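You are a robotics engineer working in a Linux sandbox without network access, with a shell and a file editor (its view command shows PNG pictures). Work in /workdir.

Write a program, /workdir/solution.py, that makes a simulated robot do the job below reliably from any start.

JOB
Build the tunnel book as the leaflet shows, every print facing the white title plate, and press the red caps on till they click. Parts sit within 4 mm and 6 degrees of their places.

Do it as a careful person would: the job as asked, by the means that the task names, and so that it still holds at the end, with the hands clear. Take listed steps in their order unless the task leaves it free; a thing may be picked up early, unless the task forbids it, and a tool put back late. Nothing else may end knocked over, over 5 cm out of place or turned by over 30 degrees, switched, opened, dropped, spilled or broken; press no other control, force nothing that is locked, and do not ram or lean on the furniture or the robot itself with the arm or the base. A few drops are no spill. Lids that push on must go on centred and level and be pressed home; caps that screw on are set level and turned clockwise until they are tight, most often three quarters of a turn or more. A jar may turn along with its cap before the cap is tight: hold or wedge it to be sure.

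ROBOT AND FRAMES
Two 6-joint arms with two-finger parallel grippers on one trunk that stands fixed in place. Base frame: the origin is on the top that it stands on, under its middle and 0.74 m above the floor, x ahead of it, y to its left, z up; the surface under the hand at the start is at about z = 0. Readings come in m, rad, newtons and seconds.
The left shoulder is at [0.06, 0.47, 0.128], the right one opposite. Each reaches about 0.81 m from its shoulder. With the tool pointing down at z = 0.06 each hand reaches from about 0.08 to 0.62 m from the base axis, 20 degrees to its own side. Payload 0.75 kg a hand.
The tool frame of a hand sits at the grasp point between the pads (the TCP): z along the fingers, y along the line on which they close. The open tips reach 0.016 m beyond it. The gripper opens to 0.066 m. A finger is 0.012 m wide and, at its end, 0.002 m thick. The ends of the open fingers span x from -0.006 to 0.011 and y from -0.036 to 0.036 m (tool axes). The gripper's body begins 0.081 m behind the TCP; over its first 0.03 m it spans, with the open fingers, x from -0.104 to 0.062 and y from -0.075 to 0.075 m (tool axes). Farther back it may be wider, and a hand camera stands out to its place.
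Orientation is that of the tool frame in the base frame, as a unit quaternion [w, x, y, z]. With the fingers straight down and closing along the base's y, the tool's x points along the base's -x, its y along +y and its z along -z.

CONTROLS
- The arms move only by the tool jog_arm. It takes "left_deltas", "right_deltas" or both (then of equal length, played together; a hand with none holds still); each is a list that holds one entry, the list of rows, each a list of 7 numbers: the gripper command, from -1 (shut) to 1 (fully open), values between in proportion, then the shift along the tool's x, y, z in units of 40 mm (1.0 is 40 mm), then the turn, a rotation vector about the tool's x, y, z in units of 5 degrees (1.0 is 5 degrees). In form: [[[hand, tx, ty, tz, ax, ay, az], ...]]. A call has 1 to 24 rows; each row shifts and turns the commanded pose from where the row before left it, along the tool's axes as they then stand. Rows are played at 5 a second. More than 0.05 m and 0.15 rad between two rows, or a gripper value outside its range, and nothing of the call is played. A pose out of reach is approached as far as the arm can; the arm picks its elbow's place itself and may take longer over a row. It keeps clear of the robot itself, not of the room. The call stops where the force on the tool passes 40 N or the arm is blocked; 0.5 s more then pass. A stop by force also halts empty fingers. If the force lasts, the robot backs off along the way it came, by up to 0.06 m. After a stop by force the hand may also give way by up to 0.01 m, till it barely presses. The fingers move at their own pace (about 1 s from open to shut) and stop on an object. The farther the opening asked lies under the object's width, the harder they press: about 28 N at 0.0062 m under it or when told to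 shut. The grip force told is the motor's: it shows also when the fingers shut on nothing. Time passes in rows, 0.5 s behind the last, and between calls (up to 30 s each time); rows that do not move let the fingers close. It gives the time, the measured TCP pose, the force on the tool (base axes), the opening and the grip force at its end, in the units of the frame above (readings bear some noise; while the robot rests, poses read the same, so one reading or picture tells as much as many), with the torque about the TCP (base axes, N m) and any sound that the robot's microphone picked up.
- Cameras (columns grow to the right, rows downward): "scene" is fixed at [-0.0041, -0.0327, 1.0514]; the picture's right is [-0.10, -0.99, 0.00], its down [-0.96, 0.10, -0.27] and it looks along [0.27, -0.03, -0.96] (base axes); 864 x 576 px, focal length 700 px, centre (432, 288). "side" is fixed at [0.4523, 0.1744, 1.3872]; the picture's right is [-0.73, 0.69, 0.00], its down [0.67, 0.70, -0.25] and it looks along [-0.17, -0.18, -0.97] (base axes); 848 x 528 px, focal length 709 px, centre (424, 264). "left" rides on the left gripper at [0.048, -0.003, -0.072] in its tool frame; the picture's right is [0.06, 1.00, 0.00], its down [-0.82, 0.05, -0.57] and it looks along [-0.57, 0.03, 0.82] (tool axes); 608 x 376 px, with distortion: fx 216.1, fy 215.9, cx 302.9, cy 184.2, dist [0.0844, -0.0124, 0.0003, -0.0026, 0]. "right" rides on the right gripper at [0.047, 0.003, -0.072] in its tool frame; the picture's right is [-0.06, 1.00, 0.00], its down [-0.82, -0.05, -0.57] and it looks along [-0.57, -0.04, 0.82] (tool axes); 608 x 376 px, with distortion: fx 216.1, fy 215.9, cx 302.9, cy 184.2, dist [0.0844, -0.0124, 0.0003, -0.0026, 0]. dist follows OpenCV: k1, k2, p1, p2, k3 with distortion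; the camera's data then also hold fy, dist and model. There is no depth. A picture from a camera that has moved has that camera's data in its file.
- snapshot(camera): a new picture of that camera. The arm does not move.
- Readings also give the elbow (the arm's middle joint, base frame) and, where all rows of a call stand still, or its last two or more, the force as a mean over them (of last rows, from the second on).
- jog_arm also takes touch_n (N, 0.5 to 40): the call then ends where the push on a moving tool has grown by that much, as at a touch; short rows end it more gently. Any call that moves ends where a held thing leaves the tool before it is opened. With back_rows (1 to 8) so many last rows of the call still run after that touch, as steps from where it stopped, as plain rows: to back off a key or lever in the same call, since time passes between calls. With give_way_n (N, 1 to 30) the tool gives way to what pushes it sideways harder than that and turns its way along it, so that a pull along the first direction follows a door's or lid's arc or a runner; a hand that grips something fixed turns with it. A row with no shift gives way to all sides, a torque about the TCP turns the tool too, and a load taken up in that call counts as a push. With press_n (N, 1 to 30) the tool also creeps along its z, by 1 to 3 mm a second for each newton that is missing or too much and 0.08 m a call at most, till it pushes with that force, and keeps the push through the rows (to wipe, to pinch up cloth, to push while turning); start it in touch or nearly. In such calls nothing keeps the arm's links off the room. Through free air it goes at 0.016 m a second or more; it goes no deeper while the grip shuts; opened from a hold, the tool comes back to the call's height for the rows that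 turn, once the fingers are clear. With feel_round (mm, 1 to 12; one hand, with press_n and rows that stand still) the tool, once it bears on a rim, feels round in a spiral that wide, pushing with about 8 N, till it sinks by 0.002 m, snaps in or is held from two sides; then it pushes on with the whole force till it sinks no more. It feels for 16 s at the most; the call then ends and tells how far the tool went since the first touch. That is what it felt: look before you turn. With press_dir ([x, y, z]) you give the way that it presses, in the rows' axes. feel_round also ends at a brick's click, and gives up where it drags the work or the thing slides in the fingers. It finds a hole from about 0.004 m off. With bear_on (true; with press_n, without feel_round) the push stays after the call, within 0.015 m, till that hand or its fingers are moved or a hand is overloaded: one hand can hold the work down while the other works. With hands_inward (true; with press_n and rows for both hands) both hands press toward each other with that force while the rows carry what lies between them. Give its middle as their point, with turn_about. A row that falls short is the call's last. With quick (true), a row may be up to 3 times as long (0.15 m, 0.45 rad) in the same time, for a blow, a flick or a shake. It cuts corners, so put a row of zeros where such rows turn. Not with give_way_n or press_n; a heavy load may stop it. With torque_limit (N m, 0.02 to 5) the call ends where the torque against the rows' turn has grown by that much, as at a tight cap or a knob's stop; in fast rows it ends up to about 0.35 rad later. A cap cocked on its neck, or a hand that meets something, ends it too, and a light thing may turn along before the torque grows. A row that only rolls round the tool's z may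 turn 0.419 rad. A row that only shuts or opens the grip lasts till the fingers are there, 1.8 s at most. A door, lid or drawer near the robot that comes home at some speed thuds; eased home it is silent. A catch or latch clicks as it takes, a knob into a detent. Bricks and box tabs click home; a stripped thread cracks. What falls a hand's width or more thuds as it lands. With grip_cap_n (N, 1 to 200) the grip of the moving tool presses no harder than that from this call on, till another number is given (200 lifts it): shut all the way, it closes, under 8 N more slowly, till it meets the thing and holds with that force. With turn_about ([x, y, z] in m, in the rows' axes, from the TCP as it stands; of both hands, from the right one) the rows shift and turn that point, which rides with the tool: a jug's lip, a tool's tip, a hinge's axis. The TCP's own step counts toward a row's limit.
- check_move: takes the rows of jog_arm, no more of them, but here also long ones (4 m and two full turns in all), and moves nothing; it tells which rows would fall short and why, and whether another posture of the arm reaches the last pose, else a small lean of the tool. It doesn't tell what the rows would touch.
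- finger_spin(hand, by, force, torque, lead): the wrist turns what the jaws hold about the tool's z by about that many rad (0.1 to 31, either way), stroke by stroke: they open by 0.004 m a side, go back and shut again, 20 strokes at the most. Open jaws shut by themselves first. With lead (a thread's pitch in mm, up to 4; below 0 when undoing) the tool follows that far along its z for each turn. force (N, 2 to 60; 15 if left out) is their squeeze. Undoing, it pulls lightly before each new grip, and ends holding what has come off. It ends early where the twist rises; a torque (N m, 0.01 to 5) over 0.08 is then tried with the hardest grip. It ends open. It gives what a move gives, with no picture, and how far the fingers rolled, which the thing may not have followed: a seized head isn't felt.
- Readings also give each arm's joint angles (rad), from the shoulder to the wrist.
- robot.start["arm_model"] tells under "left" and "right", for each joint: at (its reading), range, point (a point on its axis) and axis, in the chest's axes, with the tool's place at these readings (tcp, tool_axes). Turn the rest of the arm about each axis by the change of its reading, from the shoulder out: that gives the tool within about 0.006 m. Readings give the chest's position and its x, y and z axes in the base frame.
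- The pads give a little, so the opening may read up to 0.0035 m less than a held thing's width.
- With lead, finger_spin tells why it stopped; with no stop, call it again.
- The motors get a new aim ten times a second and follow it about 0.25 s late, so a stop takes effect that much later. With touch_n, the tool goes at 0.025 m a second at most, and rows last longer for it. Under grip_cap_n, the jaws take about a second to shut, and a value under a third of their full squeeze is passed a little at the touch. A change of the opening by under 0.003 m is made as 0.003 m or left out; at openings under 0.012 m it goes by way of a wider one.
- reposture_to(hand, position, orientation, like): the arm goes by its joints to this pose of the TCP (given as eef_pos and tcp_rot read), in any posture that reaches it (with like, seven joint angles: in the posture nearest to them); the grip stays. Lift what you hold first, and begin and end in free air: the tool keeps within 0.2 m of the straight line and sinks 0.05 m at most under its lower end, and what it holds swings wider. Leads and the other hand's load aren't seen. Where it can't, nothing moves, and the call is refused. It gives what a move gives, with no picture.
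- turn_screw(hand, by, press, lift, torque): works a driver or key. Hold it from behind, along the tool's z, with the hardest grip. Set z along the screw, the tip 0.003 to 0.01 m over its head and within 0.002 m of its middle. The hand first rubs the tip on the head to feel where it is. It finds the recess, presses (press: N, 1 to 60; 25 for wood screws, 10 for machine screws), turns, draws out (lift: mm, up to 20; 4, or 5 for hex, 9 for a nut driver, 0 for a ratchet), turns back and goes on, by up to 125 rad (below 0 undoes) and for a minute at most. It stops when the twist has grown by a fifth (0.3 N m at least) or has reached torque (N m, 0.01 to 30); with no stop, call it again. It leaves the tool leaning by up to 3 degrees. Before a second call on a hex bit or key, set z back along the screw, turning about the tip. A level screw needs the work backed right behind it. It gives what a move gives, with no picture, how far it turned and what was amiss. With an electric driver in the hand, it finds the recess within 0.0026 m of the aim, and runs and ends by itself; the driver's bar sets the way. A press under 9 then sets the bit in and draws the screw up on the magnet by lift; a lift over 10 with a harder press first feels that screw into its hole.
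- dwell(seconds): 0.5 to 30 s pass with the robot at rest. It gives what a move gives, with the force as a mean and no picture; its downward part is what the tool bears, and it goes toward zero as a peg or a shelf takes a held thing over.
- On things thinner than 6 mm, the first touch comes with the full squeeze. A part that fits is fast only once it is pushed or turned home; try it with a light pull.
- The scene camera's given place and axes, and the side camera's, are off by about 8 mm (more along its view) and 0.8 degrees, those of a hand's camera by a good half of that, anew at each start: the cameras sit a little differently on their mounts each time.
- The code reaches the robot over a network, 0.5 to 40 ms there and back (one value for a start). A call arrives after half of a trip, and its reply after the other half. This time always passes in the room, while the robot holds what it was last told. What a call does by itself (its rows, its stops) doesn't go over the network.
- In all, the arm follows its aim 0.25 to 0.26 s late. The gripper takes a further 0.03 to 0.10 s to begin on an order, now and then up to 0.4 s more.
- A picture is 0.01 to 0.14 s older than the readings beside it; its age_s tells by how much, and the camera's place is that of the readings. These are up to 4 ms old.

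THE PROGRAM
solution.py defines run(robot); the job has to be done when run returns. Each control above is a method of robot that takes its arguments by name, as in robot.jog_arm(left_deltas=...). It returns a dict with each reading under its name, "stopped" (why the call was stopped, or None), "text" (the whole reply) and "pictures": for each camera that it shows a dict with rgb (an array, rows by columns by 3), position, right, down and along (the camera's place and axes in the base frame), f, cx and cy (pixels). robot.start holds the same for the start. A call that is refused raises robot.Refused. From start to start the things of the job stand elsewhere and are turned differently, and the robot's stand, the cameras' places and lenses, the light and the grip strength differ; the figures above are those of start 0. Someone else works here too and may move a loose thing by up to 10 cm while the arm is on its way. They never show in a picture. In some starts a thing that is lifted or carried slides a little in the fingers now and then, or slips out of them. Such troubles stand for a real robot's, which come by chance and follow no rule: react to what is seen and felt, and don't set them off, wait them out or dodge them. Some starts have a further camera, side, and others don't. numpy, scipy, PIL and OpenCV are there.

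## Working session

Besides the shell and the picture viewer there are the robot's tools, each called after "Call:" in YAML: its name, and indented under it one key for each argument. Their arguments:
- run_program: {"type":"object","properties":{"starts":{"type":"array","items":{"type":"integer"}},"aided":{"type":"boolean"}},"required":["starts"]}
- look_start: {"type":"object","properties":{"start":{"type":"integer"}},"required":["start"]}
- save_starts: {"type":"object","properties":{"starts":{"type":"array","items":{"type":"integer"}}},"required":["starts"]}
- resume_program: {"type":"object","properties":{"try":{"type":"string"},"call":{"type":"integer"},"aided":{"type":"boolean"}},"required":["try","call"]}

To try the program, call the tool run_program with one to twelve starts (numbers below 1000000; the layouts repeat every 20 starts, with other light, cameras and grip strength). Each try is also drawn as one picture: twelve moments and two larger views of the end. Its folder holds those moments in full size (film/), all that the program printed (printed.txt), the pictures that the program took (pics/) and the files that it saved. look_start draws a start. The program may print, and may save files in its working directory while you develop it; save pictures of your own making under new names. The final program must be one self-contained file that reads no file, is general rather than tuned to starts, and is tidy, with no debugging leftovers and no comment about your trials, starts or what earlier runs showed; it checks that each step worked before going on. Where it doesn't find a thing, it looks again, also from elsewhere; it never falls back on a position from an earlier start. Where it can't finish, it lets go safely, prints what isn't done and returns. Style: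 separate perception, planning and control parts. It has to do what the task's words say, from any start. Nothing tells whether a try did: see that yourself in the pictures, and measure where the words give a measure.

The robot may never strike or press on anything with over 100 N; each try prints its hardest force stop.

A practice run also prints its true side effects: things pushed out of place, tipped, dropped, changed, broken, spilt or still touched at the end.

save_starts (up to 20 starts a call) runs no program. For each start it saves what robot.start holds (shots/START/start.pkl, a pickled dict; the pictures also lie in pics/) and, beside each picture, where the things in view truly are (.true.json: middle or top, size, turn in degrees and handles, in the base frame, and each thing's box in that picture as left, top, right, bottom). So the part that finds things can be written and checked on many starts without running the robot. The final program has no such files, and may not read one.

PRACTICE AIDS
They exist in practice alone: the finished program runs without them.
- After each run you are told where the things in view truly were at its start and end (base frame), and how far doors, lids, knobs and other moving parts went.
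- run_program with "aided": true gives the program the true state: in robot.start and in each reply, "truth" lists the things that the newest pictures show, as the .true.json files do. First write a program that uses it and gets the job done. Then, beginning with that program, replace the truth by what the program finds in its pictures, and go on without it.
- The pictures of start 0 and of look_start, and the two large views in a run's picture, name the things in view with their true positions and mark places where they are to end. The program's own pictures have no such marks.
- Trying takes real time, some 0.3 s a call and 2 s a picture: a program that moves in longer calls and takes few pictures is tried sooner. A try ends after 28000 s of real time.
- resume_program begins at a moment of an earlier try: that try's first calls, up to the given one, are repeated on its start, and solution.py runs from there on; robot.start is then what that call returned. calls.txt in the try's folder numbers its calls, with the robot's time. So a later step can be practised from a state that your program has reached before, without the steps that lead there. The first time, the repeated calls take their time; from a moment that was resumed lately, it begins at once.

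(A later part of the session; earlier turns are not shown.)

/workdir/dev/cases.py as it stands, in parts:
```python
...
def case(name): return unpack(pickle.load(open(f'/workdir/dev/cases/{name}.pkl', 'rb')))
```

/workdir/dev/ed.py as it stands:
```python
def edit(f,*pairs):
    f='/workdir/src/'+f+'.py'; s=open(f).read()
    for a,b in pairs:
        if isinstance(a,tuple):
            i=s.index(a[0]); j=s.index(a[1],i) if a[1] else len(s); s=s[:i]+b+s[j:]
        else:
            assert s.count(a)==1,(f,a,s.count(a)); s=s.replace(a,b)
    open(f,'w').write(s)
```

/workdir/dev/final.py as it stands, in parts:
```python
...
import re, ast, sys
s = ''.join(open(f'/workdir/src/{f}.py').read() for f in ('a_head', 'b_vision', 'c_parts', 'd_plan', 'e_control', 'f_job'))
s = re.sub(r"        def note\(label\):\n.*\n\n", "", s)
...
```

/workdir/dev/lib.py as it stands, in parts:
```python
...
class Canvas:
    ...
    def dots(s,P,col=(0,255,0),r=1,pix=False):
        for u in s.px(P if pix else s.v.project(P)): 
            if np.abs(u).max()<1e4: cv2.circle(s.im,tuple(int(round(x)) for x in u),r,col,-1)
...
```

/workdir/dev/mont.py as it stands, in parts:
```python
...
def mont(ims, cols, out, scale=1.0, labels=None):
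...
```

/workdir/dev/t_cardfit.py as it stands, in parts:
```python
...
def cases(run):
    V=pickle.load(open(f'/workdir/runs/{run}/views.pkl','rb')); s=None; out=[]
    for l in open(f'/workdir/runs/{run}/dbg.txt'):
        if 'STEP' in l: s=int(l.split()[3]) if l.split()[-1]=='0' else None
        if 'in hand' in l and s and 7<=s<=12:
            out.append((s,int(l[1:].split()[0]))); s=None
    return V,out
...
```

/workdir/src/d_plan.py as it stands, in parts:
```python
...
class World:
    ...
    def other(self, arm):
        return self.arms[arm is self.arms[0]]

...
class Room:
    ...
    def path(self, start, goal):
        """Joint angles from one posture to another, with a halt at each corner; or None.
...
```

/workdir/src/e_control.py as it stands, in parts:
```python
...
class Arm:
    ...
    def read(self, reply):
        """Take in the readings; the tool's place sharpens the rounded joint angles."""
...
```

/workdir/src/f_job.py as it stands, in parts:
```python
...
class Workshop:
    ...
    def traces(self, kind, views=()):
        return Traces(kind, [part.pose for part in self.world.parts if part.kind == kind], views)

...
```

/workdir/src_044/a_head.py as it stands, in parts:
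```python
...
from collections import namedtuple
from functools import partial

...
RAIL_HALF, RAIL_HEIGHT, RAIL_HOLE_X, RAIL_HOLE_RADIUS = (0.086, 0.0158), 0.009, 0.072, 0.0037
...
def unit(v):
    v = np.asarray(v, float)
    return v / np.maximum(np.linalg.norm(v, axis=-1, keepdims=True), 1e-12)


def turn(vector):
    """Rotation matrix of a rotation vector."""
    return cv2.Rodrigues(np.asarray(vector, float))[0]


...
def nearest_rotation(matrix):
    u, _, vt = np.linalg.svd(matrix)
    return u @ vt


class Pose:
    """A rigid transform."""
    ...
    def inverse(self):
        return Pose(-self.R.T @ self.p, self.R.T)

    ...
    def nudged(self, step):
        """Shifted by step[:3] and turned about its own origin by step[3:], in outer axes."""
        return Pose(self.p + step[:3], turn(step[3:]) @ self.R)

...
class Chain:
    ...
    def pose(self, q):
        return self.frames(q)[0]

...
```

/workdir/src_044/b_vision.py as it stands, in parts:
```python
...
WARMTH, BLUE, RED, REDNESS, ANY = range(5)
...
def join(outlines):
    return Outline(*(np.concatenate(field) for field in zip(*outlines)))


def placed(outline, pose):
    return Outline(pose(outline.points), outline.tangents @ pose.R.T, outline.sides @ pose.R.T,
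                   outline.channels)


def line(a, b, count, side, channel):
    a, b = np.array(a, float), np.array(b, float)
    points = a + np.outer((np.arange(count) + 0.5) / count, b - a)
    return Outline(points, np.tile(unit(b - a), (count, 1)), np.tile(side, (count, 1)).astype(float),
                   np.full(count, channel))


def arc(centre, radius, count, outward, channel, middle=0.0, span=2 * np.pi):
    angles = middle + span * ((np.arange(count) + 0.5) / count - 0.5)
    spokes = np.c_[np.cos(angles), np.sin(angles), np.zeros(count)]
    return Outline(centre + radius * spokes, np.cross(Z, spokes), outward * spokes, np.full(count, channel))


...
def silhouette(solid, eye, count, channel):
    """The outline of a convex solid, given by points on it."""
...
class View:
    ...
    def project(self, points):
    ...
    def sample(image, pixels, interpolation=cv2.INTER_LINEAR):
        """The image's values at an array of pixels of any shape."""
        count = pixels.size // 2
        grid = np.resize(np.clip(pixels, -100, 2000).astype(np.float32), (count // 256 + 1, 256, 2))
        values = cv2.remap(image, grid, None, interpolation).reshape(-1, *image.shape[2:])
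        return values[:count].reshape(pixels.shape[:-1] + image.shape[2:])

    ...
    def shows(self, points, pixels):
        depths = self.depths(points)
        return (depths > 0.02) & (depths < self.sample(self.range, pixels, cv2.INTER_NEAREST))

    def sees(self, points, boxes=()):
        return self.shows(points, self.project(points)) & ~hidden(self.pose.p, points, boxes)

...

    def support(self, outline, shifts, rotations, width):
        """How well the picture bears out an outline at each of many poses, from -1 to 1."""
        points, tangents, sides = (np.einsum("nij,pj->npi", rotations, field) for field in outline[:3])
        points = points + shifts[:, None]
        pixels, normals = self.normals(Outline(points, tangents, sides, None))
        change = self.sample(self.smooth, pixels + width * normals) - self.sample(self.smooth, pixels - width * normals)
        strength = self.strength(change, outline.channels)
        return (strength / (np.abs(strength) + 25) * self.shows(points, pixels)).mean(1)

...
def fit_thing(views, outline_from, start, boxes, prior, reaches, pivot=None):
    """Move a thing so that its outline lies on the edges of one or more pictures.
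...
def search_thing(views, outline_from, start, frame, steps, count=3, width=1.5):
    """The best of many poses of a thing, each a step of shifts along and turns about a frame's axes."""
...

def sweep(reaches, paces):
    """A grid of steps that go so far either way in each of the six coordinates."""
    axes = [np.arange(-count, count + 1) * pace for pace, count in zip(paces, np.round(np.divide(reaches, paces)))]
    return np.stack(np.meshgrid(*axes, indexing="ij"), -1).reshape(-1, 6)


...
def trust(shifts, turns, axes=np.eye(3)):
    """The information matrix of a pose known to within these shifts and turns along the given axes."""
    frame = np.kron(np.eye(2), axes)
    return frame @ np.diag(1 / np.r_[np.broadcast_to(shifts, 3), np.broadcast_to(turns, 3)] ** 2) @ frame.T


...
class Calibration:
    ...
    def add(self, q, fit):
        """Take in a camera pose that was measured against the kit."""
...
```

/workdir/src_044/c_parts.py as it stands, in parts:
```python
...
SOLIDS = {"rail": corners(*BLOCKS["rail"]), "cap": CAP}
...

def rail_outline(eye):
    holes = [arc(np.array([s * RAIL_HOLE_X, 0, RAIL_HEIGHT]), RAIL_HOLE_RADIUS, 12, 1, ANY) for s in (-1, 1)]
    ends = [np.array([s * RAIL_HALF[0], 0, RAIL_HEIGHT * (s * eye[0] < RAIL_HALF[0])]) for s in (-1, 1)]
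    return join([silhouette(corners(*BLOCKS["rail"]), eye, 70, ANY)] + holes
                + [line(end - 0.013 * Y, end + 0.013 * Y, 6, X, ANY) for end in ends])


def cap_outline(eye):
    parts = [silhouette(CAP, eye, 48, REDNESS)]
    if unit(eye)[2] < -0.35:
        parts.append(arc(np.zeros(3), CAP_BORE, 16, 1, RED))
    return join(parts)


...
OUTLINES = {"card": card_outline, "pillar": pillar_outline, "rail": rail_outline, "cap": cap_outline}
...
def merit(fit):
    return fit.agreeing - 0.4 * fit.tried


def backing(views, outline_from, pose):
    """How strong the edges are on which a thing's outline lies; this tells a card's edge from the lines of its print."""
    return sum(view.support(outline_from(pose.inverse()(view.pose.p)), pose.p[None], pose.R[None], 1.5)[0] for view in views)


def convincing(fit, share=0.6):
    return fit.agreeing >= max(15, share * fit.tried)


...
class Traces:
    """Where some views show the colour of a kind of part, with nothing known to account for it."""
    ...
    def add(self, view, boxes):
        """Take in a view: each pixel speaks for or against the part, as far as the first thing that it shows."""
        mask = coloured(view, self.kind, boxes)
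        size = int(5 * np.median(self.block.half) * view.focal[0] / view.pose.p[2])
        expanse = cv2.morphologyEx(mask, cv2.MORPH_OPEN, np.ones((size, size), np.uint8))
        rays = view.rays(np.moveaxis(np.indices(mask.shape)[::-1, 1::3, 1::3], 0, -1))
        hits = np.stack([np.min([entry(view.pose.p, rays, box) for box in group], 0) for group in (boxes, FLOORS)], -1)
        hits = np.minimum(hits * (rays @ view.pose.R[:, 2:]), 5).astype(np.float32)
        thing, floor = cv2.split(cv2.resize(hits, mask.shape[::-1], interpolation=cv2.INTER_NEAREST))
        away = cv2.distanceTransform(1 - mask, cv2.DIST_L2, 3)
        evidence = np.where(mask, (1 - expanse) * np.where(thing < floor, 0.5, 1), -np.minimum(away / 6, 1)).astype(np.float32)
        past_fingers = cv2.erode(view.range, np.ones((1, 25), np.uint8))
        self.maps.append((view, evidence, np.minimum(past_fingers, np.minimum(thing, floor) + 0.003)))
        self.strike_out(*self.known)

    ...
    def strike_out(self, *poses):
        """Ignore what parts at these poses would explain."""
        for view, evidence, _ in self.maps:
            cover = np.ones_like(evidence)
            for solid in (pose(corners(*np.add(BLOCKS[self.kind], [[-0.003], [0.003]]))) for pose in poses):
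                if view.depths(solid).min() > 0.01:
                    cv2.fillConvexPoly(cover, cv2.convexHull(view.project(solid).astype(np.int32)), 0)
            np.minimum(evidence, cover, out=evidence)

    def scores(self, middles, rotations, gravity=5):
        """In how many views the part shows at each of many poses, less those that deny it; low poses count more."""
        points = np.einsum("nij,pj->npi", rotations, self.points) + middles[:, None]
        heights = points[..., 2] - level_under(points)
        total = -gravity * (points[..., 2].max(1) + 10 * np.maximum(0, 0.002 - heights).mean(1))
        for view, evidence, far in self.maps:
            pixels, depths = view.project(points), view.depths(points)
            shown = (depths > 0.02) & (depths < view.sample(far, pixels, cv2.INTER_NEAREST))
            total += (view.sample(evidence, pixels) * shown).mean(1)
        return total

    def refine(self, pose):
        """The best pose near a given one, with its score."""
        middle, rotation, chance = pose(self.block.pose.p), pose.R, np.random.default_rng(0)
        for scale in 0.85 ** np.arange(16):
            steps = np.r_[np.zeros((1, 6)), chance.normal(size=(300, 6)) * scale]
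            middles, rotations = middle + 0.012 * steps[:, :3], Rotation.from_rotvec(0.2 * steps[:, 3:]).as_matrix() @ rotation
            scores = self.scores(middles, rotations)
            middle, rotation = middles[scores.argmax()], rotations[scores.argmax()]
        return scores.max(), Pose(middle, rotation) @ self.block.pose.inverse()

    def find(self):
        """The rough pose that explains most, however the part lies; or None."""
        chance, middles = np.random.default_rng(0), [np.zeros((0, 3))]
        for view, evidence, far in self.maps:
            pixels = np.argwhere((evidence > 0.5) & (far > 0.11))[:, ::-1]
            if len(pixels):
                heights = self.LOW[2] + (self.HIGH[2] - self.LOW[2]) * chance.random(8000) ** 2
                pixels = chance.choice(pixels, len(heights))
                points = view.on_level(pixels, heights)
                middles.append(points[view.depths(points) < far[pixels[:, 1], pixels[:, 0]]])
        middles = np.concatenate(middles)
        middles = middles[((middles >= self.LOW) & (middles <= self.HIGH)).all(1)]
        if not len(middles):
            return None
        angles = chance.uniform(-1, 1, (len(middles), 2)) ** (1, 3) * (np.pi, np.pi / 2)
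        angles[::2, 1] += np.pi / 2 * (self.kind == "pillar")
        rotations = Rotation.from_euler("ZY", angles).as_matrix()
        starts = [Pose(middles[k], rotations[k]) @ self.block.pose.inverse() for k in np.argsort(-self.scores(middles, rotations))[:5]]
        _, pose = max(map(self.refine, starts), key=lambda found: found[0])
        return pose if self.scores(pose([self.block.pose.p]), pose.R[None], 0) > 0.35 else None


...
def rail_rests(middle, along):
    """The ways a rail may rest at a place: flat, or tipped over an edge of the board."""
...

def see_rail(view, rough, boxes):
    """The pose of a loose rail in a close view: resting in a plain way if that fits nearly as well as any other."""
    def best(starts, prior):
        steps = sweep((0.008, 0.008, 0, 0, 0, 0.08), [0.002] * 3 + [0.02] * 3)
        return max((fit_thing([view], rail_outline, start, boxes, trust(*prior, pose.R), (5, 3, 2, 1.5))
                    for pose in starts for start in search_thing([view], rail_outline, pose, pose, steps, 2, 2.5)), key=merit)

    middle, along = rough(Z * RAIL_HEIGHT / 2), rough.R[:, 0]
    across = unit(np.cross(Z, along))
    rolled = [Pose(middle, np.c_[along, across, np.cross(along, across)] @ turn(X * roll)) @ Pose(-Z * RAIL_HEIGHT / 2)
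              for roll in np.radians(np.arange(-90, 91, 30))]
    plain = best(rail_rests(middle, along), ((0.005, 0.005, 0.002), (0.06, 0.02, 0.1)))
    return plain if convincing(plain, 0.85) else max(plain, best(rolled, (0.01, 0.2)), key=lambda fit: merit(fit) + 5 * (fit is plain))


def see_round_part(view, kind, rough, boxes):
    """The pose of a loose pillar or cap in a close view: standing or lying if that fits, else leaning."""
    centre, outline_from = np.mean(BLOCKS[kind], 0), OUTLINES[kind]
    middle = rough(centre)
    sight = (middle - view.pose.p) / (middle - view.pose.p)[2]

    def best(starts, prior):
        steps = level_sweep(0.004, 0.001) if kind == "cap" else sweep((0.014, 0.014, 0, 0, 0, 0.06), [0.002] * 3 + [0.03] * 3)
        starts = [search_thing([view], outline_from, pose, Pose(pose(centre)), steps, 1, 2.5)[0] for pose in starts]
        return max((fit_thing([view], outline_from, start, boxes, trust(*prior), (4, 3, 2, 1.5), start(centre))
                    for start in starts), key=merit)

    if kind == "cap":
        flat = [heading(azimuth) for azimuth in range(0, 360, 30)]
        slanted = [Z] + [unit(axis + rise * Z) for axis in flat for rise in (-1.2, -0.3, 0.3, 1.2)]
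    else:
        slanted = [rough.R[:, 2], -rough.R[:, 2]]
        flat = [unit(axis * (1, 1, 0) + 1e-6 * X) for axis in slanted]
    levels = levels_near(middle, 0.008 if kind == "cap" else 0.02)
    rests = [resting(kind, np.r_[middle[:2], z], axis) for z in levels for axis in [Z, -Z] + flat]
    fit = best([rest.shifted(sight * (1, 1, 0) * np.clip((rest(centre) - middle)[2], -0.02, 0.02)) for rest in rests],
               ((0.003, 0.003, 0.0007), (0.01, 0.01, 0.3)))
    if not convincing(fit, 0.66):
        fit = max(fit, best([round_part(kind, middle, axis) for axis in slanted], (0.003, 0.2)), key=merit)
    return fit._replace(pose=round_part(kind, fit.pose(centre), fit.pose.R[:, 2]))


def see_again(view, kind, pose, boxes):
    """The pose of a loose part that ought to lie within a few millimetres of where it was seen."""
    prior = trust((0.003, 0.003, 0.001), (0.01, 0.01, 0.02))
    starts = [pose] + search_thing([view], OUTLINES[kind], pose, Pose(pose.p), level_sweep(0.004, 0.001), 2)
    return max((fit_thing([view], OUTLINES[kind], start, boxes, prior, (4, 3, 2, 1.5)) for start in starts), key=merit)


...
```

```bash
cd /workdir && python3 - <<'E'
exec(open('/workdir/dev/ed.py').read())
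edit('c_parts',
(("def rail_outline(eye):","def cap_outline"),'''def rail_outline(eye):
    """The silhouette, with more points on the ends, and the holes unless they are seen from the side."""
    parts, face = [silhouette(SOLIDS["rail"], eye, 70, ANY)], RAIL_HEIGHT * (eye[2] > 0)
    for s in (-1, 1):
        hole = np.array([s * RAIL_HOLE_X, 0, face])
        end = np.array([s * RAIL_HALF[0], 0, face if s * eye[0] < RAIL_HALF[0] else RAIL_HEIGHT - face])
        if abs(unit(eye - hole)[2]) > 0.25:
            parts += [arc(hole, RAIL_HOLE_RADIUS, 12, 1, ANY), line(end - 0.013 * Y, end + 0.013 * Y, 6, X, ANY)]
    return join(parts)


'''),
('''        past_fingers = cv2.erode(view.range, np.ones((1, 25), np.uint8))
        self.maps.append((view, evidence, np.minimum(past_fingers, np.minimum(thing, floor) + 0.003)))
''','''        view = copy(view)
        view.range = np.minimum(cv2.erode(view.range, np.ones((1, 25), np.uint8)), np.minimum(thing, floor) + 0.003)
        self.maps.append((view, evidence))
'''),
("for view, evidence, _ in self.maps:","for view, evidence in self.maps:"),
('''        for view, evidence, far in self.maps:
            pixels, depths = view.project(points), view.depths(points)
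            shown = (depths > 0.02) & (depths < view.sample(far, pixels, cv2.INTER_NEAREST))
            total += (view.sample(evidence, pixels) * shown).mean(1)
''','''        for view, evidence in self.maps:
            pixels = view.project(points)
            total += (view.sample(evidence, pixels) * view.shows(points, pixels)).mean(1)
'''),
('''        for view, evidence, far in self.maps:
            pixels = np.argwhere((evidence > 0.5) & (far > 0.11))[:, ::-1]''','''        for view, evidence in self.maps:
            pixels = np.argwhere((evidence > 0.5) & (view.range > 0.11))[:, ::-1]'''),
("view.depths(points) < far[pixels[:, 1], pixels[:, 0]]","view.shows(points, pixels)"))
edit('a_head',("from functools import partial","from copy import copy\nfrom functools import partial"))
E
cat > dev/t_joint.py <<'E'
exec(open('/workdir/dev/cases.py').read())
MID=Pose(Z*RAIL_HEIGHT/2)
def polish(T, pose, n=200, rounds=14):
    views=[v for v,_ in T.maps]; chance=np.random.default_rng(0); mid=pose@MID
    for scale in 0.8**np.arange(rounds):
        steps=np.r_[np.zeros((1,6)), chance.normal(size=(n,6))*scale*(0.008,0.003,0.003,0.3,0.04,0.04)]
        middles, rots = mid(steps[:,:3]), mid.R@Rotation.from_rotvec(steps[:,3:]).as_matrix()
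        sc=0.5*T.scores(middles,rots,1)
        for v in views: sc+=v.support(placed(rail_outline((mid@MID.inverse()).inverse()(v.pose.p)),MID.inverse()),middles,rots,1.2+2.5*scale)
        mid=Pose(middles[sc.argmax()],rots[sc.argmax()])
    return sc.max(), mid@MID.inverse()
for nm in sys.argv[1:] or 'a10 a15 b45 c45 c56 c70 d54pins d54lane d62hold d62lean d62lean2'.split():
    vs,known,tr=case(nm)
    T=Traces('rail',known,[x for x in vs if not x[0].close]); r=T.find()
    for x in [x for x in vs if x[0].close][:2]: T.add(*x)
    r=T.refine(r)[1]; views=[v for v,_ in T.maps]
    print(nm,tr); ims=[]
    t=time.time(); res=[]
    for roll in (0,45,90,135):
        s,p=polish(T,r@MID@Pose(R=turn(X*np.radians(roll)))@MID.inverse())
        f=fit_thing(views,rail_outline,p,(),trust(0.005,0.2),(3,2,1.5),p(MID.p)); q=f.pose
        res.append((s,f))
        print('  ',roll,round(s,2),f.agreeing,f.tried,q(MID.p)*1e3,q.R[:,0],q.R[:,2],'back',round(backing(views,rail_outline,q),2),'col',T.scores(q([MID.p]),q.R[None],0))
    print('   ',round(time.time()-t,1))
E
python3 dev/t_joint.py
```

```text
a10 ([108, -159, 41], 4, 24.0)
   0 4.22 394 460 [ 108.4  -158.76   41.03] [ 0.41 -0.91 -0.07] [ 0.03 -0.06  1.  ] back 2.54 col [3.49]
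   45 4.22 392 460 [ 108.4  -158.77   41.01] [ 0.41 -0.91 -0.07] [ 0.03 -0.06  1.  ] back 2.54 col [3.49]
   90 4.21 395 461 [ 108.39 -158.76   41.06] [ 0.41 -0.91 -0.07] [ 0.03 -0.06  1.  ] back 2.54 col [3.49]
   135 4.21 396 459 [ 108.4  -158.75   41.05] [ 0.41 -0.91 -0.07] [-0.03  0.06 -1.  ] back 2.54 col [3.49]
    4.3
a15 ([-186, 110, 5], 0, -1.0)
   0 3.79 322 362 [-185.73  110.12    3.83] [-0.02 -1.    0.  ] [-0.  0.  1.] back 2.31 col [2.93]
   45 3.79 323 363 [-185.73  110.12    3.85] [-0.02 -1.    0.  ] [-0.  0.  1.] back 2.32 col [2.93]
   90 3.78 317 362 [-185.73  110.11    3.84] [-0.02 -1.    0.  ] [ 0.01 -0.   -1.  ] back 2.32 col [2.94]
   135 3.78 319 361 [-185.73  110.11    3.84] [-0.02 -1.    0.  ] [ 0.01 -0.   -1.  ] back 2.31 col [2.93]
    3.2
b45 ([-69, 39, 99], 67, 90.0)
   0 0.98 83 207 [ 16.82 -11.95  58.3 ] [-0.04  0.99  0.14] [-0.05 -0.14  0.99] back 0.82 col [0.37]
   45 0.93 58 225 [ 14.87 -17.03  60.76] [ 0.11  0.99 -0.01] [ 0.49 -0.05  0.87] back 0.79 col [0.35]
   90 0.79 45 161 [29.32  7.2  78.12] [0.07 1.   0.05] [ 0.96 -0.08  0.25] back 0.58 col [0.5]
   135 0.93 27 128 [27.16 -1.71 66.17] [0.03 1.   0.08] [ 1.   -0.03  0.02] back 0.43 col [0.54]
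    3.6
c45 ([-181, 9, 5], 0, -2.0)
   0 2.27 172 250 [-182.07    9.45    4.91] [ 0.03  1.   -0.04] [-0.38  0.05  0.93] back 1.3 col [1.92]
   45 2.26 163 248 [-181.77    9.4     6.91] [ 0.03  1.   -0.  ] [-0.41  0.01  0.91] back 1.27 col [2.04]
   90 2.28 162 249 [-181.84    9.44    6.33] [ 0.03  1.   -0.01] [-0.4   0.02  0.92] back 1.29 col [2.]
   135 2.0 139 242 [-180.39    9.     11.97] [0.03 1.   0.03] [ 0.7  -0.04  0.72] back 1.23 col [1.64]
    1.8
c56 ([0, -271, 23], 0, -90.0)
   0 2.8 245 282 [   0.14 -270.81   23.  ] [1.   0.   0.02] [-0.02  0.02  1.  ] back 1.51 col [2.73]
   45 2.8 244 282 [   0.13 -270.81   23.  ] [1.   0.   0.02] [-0.02  0.02  1.  ] back 1.51 col [2.73]
   90 2.8 243 282 [   0.15 -270.84   23.  ] [1.   0.   0.02] [-0.02  0.02  1.  ] back 1.51 col [2.73]
   135 2.8 243 282 [   0.14 -270.84   23.  ] [1.   0.   0.02] [ 0.02 -0.02 -1.  ] back 1.51 col [2.73]
    1.4
c70 ([2, -336, 23], 0, -91.0)
   0 3.13 282 304 [   1.97 -335.62   23.12] [ 1.   -0.01  0.01] [-0.01  0.01  1.  ] back 1.76 col [2.87]
   45 3.13 281 304 [   1.99 -335.62   23.12] [ 1.   -0.01  0.01] [-0.01  0.01  1.  ] back 1.75 col [2.87]
   90 3.13 282 304 [   1.96 -335.63   23.13] [ 1.   -0.01  0.01] [ 0.01 -0.01 -1.  ] back 1.75 col [2.87]
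   135 3.13 278 304 [   1.96 -335.63   23.12] [ 1.   -0.01  0.01] [ 0.01 -0.01 -1.  ] back 1.75 col [2.87]
    1.4
d54pins ([0, 68, 135], 0, 90.0)
   0 5.04 374 662 [ -0.72  67.28 140.62] [-1.    0.01 -0.01] [-0.01  0.39  0.92] back 3.52 col [3.31]
   45 5.06 380 676 [ -0.76  67.12 141.16] [-1.    0.01 -0.01] [-0.    0.4   0.92] back 3.54 col [3.19]
   90 4.31 287 455 [ -0.61  74.93 127.67] [-1.    0.01  0.  ] [ 0.01  0.99 -0.17] back 2.55 col [3.61]
   135 4.93 335 532 [ -0.78  66.9  136.78] [-1.    0.01 -0.03] [ 0.03  0.02 -1.  ] back 2.93 col [3.67]
    3.1
d54lane ([4, 144, 23], 0, 92.0)
   0 7.08 643 651 [  4.26 144.28  22.51] [-1.   -0.03 -0.  ] [-0.   -0.02  1.  ] back 4.04 col [6.26]
   45 7.07 641 651 [  4.25 144.27  22.51] [-1.   -0.03 -0.  ] [-0.   -0.02  1.  ] back 4.04 col [6.26]
   90 7.09 643 651 [  4.26 144.27  22.51] [-1.   -0.03 -0.  ] [ 0.    0.02 -1.  ] back 4.04 col [6.26]
   135 7.08 643 651 [  4.26 144.27  22.52] [-1.   -0.03 -0.  ] [ 0.    0.02 -1.  ] back 4.04 col [6.26]
    3.1
d62hold ([18, -157, 41], 0, -91.0)
   0 3.15 329 369 [  18.09 -156.65   40.25] [ 1.   -0.01  0.  ] [-0.   -0.01  1.  ] back 2.19 col [2.01]
   45 3.15 328 369 [  18.13 -156.63   40.25] [ 1.   -0.01  0.  ] [-0.   -0.02  1.  ] back 2.18 col [2.]
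   90 3.14 324 369 [  18.14 -156.62   40.25] [ 1.   -0.01  0.  ] [-0.   -0.02  1.  ] back 2.18 col [2.]
   135 3.15 324 368 [  18.11 -156.62   40.26] [ 1.   -0.01  0.  ] [ 0.    0.02 -1.  ] back 2.18 col [2.]
    1.8
d62lean ([14, -91, 97], 42, 142.0)
   0 3.2 152 457 [ 15.89 -85.3   91.25] [0.42 0.51 0.75] [ 0.12 -0.85  0.52] back 1.79 col [3.12]
   45 3.24 194 490 [ 19.5  -90.06  91.89] [0.45 0.58 0.68] [ 0.89 -0.21 -0.41] back 1.91 col [2.88]
   90 4.21 423 517 [ 13.69 -91.24  96.67] [0.45 0.59 0.67] [ 0.41  0.53 -0.74] back 2.84 col [3.06]
   135 4.21 421 517 [ 13.69 -91.25  96.67] [0.45 0.59 0.67] [ 0.41  0.53 -0.74] back 2.84 col [3.06]
    2.6
d62lean2 ([19, -98, 89], 41, 151.0)
   0 3.2 164 417 [ 19.68 -94.45  85.31] [-0.53 -0.53 -0.66] [ 0.2  -0.84  0.51] back 1.84 col [2.92]
   45 4.28 401 482 [ 18.86 -98.18  88.92] [-0.57 -0.59 -0.57] [-0.06 -0.66  0.75] back 2.89 col [2.97]
   90 4.28 402 482 [ 18.85 -98.19  88.89] [-0.57 -0.59 -0.57] [-0.06 -0.66  0.75] back 2.89 col [2.97]
   135 3.31 179 428 [ 19.42 -95.45  86.45] [-0.55 -0.56 -0.62] [-0.19  0.8  -0.57] back 1.96 col [3.]
    2.8
```

```bash
cd /workdir && cat >> dev/cases.py <<'E'
def draw(T, poses, cols=4, scale=0.75, which=None):
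    ims = []; ns = []
    for v, ev in T.maps:
        if which and v.n not in which: continue
        c = Canvas(v, 1.0, None, 0.8); e = cv2.morphologyEx(((ev > 0.3) & (v.range > 0.09)).astype(np.uint8), cv2.MORPH_GRADIENT, np.ones((2, 2), np.uint8)) > 0; c.im[e] = (255, 0, 255)
        for P, col in zip(poses, ((0, 255, 0), (255, 255, 0))):
            pts = P(OUTLINES[T.kind](P.inverse()(v.pose.p)).points); c.dots(pts[v.sees(pts)], col, 1)
        ims.append(c.im); ns.append(v.n)
    mont(ims, cols, '/workdir/v/a.png', scale, ns)
E
python3 - <<'E'
exec(open('/workdir/dev/cases.py').read())
vs,known,tr=case('d54pins'); T=Traces('rail',known,vs); views=[v for v,_ in T.maps]
f=fit_thing(views,rail_outline,Pose((0,0.068,0.1305)),(),trust(0.005,0.2),(3,2,1.5)); print(f.agreeing,f.tried,f.pose.p*1e3,f.pose.R[:,2],backing(views,rail_outline,f.pose))
print([fit_thing([v],rail_outline,f.pose,(),trust(1e-5,1e-5),(1.5,))[2:] for v in views])
vs2,known,tr=case('c45'); T2=Traces('rail',known,vs2); views=[v for v,_ in T2.maps]
g=fit_thing(views,rail_outline,Pose((-0.181,0.009,0),turn(Z*1.54)),(),trust(0.005,0.2),(3,2,1.5)); print(g.agreeing,g.tried,g.pose.p*1e3,g.pose.R[:,2],backing(views,rail_outline,g.pose))
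T.maps=T.maps[1:6]+T2.maps
draw(T,[f.pose,g.pose],3,0.9)
E
```

```text
462 510 [ -0.5   67.32 130.59] [-0. -0.  1.] 3.0144892
[(67, 75), (72, 79), (64, 75), (60, 65), (59, 67), (61, 69), (78, 80)]
228 245 [-182.09    9.51   -1.31] [ 0.08 -0.    1.  ] 1.4859958
```

View /workdir/v/a.png

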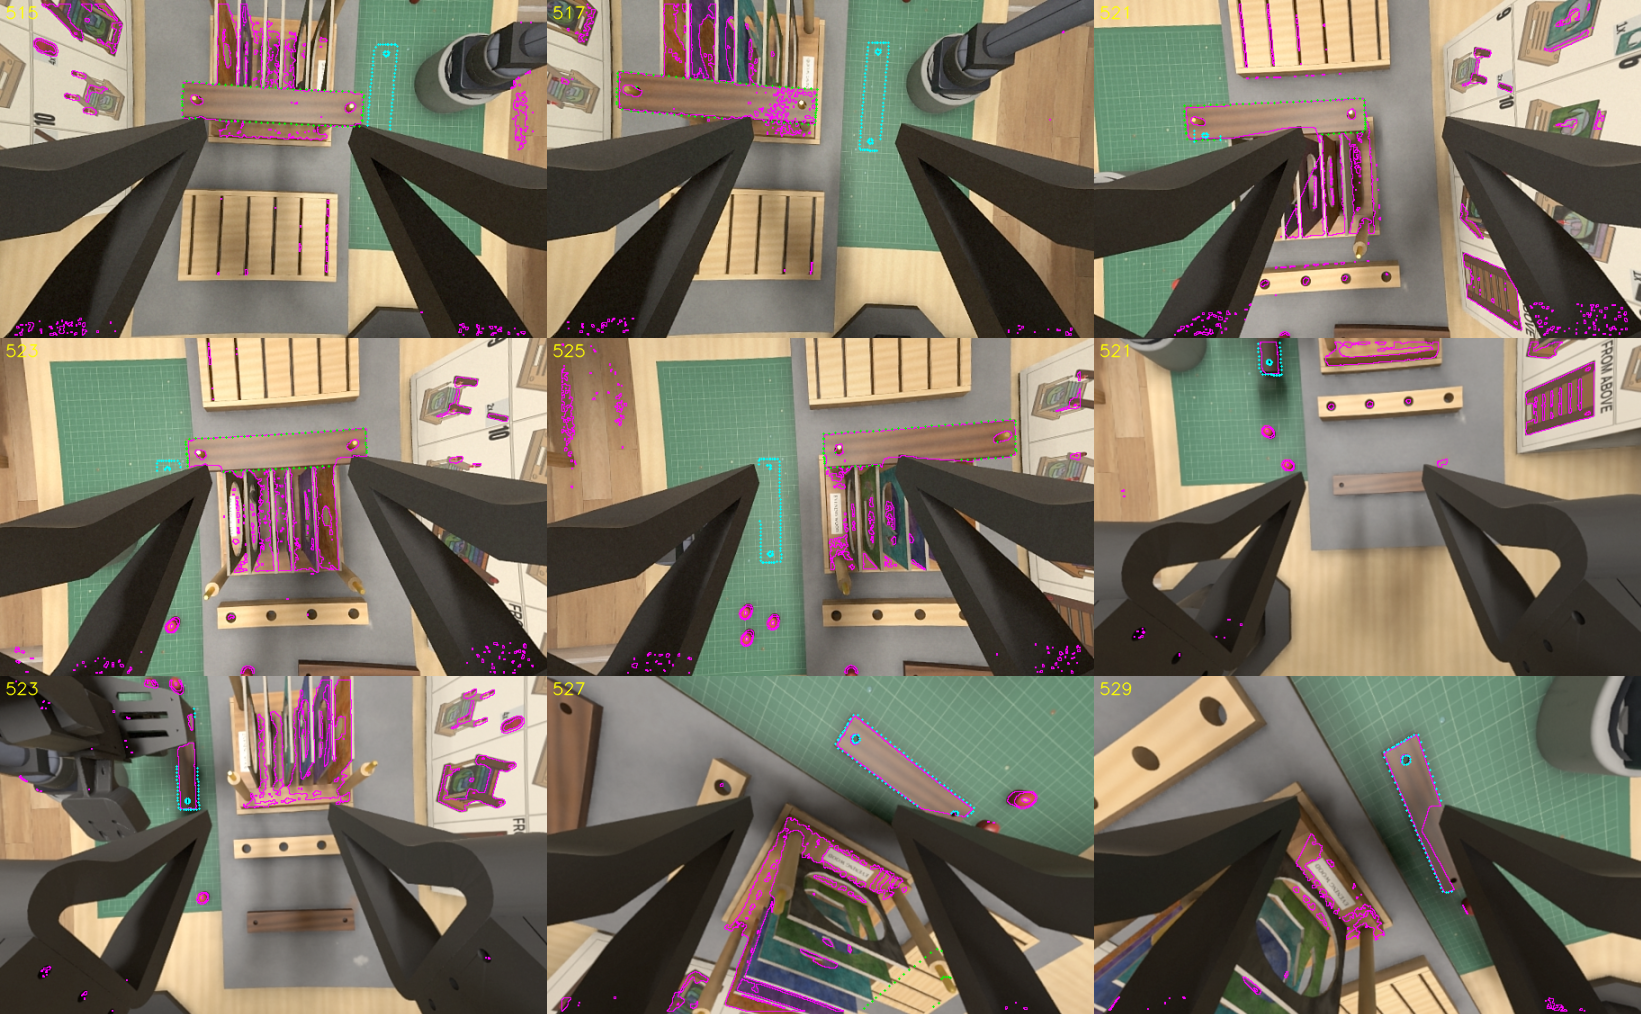

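```bash
cd /workdir && python3 - <<'E'
exec(open('/workdir/dev/ed.py').read())
edit('b_vision',
('''    def support(self, outline, shifts, rotations, width):
        """How well the picture bears out an outline at each of many poses, from -1 to 1."""''',
'''    def support(self, outline, shifts, rotations, width, toll=0.0):
        """How well the picture bears out an outline at each of many poses, up to 1; each point that shows pays a toll."""'''),
("return (strength / (np.abs(strength) + 25) * self.shows(points, pixels)).mean(1)",
 "return ((strength / (np.abs(strength) + 25) - toll) * self.shows(points, pixels)).mean(1)"),
('''def sweep(reaches, paces):''','''def climb(scores, start, spreads):
    """The best pose near a start, with its score; it's sought in ever smaller random steps along and about its own axes."""
    pose, chance = start, np.random.default_rng(0)
    for scale in 0.83 ** np.arange(16):
        steps = np.r_[np.zeros((1, 6)), chance.normal(size=(250, 6)) * spreads * scale]
        shifts, rotations = pose(steps[:, :3]), pose.R @ Rotation.from_rotvec(steps[:, 3:]).as_matrix()
        values = scores(shifts, rotations, scale)
        pose = Pose(shifts[values.argmax()], rotations[values.argmax()])
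    return values.max(), pose


def sweep(reaches, paces):'''))
edit('c_parts',
(("    def refine(self, pose):","    def find(self):"),'''    def refine(self, pose):
        """The pose near a given one that suits the colours best, with its score."""
        score, best = climb(lambda middles, rotations, _: self.scores(middles, rotations), pose @ self.block.pose,
                            np.repeat((0.012, 0.2), 3))
        return score, best @ self.block.pose.inverse()

    def sharpen(self, pose):
        """The pose near a given one that suits both the colours and the edges best."""
        back = self.block.pose.inverse()

        def scores(middles, rotations, scale):
            inside = (Pose(middles[0], rotations[0]) @ back).inverse()
            edges = [view.support(placed(OUTLINES[self.kind](inside(view.pose.p)), back), middles, rotations, 1.2 + 2.5 * scale, 0.35)
                     for view, _ in self.maps]
            return sum(edges) + 0.5 * self.scores(middles, rotations, 1)

        return climb(scores, pose @ self.block.pose, (0.008, 0.003, 0.003, 0.3, 0.04, 0.04))[1] @ back

'''),
(("def see_rail(","def see_round_part"),'''def see_rail(traces, rough):
    """The pose of a loose rail in all views at once: resting in a plain way if that fits nearly as well as any other."""
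    views, middle = [view for view, _ in traces.maps], traces.block.pose

    def rolled(pose, angle):
        return pose @ middle @ Pose(R=turn(X * np.radians(angle))) @ middle.inverse()

    def best(starts, *prior):
        return max((fit_thing(views, rail_outline, start, (), trust(*prior, start.R), (4, 3, 2, 1.5)) for start in starts), key=merit)

    steps = sweep((0.021, 0.008, 0, 0, 0, 0.08), (0.003, 0.002, 1, 1, 1, 0.02))
    fit = best([start for rest in rail_rests(rough(middle.p), rough.R[:, 0])
                for start in search_thing(views, rail_outline, rest, rest, steps, 2, 2.5)], (0.005, 0.005, 0.002), (0.06, 0.02, 0.1))
    if len(views) > 1 and not (convincing(fit, 0.85) and fit.agreeing > 30 * len(views)):
        leaned = best([rough] + [traces.sharpen(rolled(rough, angle)) for angle in range(0, 180, 36)], 0.005, 0.2)
        fit = leaned if merit(leaned) > merit(fit) + 0.03 * fit.tried else fit
    return fit._replace(pose=rolled(fit.pose, 180 * (fit.pose.R[2, 2] < 0)))


'''))
E
cat > dev/t_joint.py <<'E'
exec(open('/workdir/dev/cases.py').read())
for nm in sys.argv[1:] or [os.path.basename(f)[:-4] for f in sorted(glob.glob('/workdir/dev/cases/*.pkl'))]:
    vs,known,tr=case(nm)
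    T=Traces('rail',known,[x for x in vs if not x[0].close]); r=T.find()
    if r is None: print(nm,tr,'none'); continue
    for x in [x for x in vs if x[0].close][:1]: T.add(*x)
    t=time.time(); f=see_rail(T,T.refine(r)[1]); q=f.pose
    print(nm,tr,f.agreeing,f.tried,round(f.agreeing/max(1,f.tried),2),q(Z*.0045)*1e3-tr[0],q.R[:,2],'col',T.scores(q([Z*.0045]),q.R[None],0),round(time.time()-t,1))
E
python3 dev/t_joint.py
```

```text
a10 ([108, -159, 41], 4, 24.0) 318 358 0.89 [ 0.36  0.21 -0.25] [-0.01 -0.08  1.  ] col [2.73] 0.9
a15 ([-186, 110, 5], 0, -1.0) 220 256 0.86 [ 0.3   0.12 -1.17] [-0.01  0.    1.  ] col [1.94] 0.4
b45 ([-69, 39, 99], 67, 90.0) 76 190 0.4 [ 89.37 -56.76 -33.04] [0.13 0.1  0.99] col [0.42] 7.1
c45 ([-181, 9, 5], 0, -2.0) 71 193 0.37 [ 25.57 -80.49  67.19] [-0.86 -0.    0.51] col [0.89] 3.0
c56 ([0, -271, 23], 0, -90.0) 248 282 0.88 [ 0.17  0.22 -0.02] [-0.01  0.02  1.  ] col [2.73] 0.2
c70 ([2, -336, 23], 0, -91.0) 280 304 0.92 [-0.02  0.38  0.11] [-0.01  0.01  1.  ] col [2.87] 0.2
d54lane ([4, 144, 23], 0, 92.0) 642 651 0.99 [ 0.26  0.27 -0.49] [-0.   -0.02  1.  ] col [6.26] 0.5
d54pins ([0, 68, 135], 0, 90.0) 460 511 0.9 [-0.53 -0.67  0.1 ] [-0.  0.  1.] col [3.76] 6.2
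d62hold ([18, -157, 41], 0, -91.0) 325 368 0.88 [ 0.13  0.38 -0.74] [-0.   -0.02  1.  ] col [2.] 0.5
d62lean ([14, -91, 97], 42, 142.0) 340 414 0.82 [-0.19  0.03 -0.55] [-0.42 -0.52  0.74] col [2.39] 4.8
d62lean2 ([19, -98, 89], 41, 151.0) 170 373 0.46 [ 1.34  2.34 -2.79] [-0.23 -0.67  0.7 ] col [2.14] 4.8
```

```bash
cd /workdir && cat > dev/t_sharp.py <<'E'
exec(open('/workdir/dev/cases.py').read())
def sharpen(self,pose,spreads,wide,toll,col):
    back = self.block.pose.inverse()
    def scores(middles, rotations, scale):
        inside = (Pose(middles[0], rotations[0]) @ back).inverse()
        return sum(view.support(placed(OUTLINES[self.kind](inside(view.pose.p)), back), middles, rotations, 1.2 + wide * scale, toll) for view, _ in self.maps) + col * self.scores(middles, rotations, 1)
    return climb(scores, pose @ self.block.pose, spreads)[1] @ back
C=[]
for nm,ax,nz in (('d62lean',(0.45,0.59,0.67),(-0.41,-0.53,0.74)),('d62lean2',(-0.57,-0.59,-0.57),(-0.06,-0.66,0.75)),('d54pins',(1,0,0),(0,0,1))):
    vs,known,tr=case(nm); T=Traces('rail',known,[x for x in vs if not x[0].close]+[x for x in vs if x[0].close][:1])
    P=Pose(np.array(tr[0])/1e3,nearest_rotation(np.c_[ax,np.cross(nz,ax),nz])); rng=np.random.default_rng(1)
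    starts=[T.refine(P.nudged(rng.normal(size=6)*np.repeat((0.005,0.1),3))@Pose(R=turn(X*rng.uniform(0,3.14)))@T.block.pose.inverse())[1] for _ in range(8)]
    starts=[s@T.block.pose@Pose(R=turn(X*rng.uniform(0,3.14)))@T.block.pose.inverse() for s in starts]
    C.append((T,P,starts))
S=[((8,3,3,300,40,40),2.5,.35,.5),((8,5,5,400,90,90),2.5,.35,.5),((8,5,5,400,90,90),5,.35,.5),((8,5,5,400,90,90),5,.2,.25),((8,5,5,400,90,90),8,.35,.5),((8,5,5,400,90,90),5,.35,1)]
for sp,w,toll,col in S[int(sys.argv[1])::2]:
    out=[]
    for T,P,starts in C:
        views=[v for v,_ in T.maps]
        fs=[fit_thing(views,rail_outline,sharpen(T,s,np.array(sp)/1e3,w,toll,col),(),trust(0.005,0.2),(4,3,2,1.5)) for s in starts]
        out.append(sum(f.agreeing>0.75*f.tried for f in fs))
    print(sp,w,toll,col,out,flush=True)
E
export OMP_NUM_THREADS=1 OPENBLAS_NUM_THREADS=1; python3 dev/t_sharp.py 0 & python3 dev/t_sharp.py 1; wait
```

```text
(8, 5, 5, 400, 90, 90) 2.5 0.35 0.5 [4, 6, 6]
(8, 3, 3, 300, 40, 40) 2.5 0.35 0.5 [0, 5, 2]
(8, 5, 5, 400, 90, 90) 5 0.2 0.25 [1, 7, 1]
(8, 5, 5, 400, 90, 90) 5 0.35 0.5 [0, 7, 5]
(8, 5, 5, 400, 90, 90) 5 0.35 1 [2, 7, 6]
(8, 5, 5, 400, 90, 90) 8 0.35 0.5 [1, 8, 1]
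```

```bash
cd /workdir && python3 - <<'E'
exec(open('/workdir/dev/ed.py').read())
edit('c_parts',("(0.008, 0.003, 0.003, 0.3, 0.04, 0.04)","(0.008, 0.005, 0.005, 0.4, 0.09, 0.09)"),("range(0, 180, 36)","range(0, 180, 30)"),
('''def see_again(view''','''def see_loose(traces, view, rough, boxes):
    """The pose of a loose part, of which a close view has just been added to its traces."""
    guesses = [rough] + [traces.refine(rough)[1]] * (len(traces.maps) > 1)
    if traces.kind == "rail":
        return see_rail(traces, guesses[-1])
    return max((see_round_part(view, traces.kind, guess, boxes) for guess in guesses), key=merit)


def see_again(view'''))
E
grep -n "for guess in" -B4 -A8 src/f_job.py | head -5; python3 - <<'E'
print((1,2)[True:], (1,2)[False:])
E
```

```text
170-            arm.set_opening(OPEN)
171-            self.go(arm, tool)
172-            view, boxes = arm.look(), self.screens(arm, part)
173-            traces.add(view, boxes)
174:            for guess in (part.pose, traces.refine(part.pose)[1])[len(traces.maps) > 1:]:
(2,) (1, 2)
```

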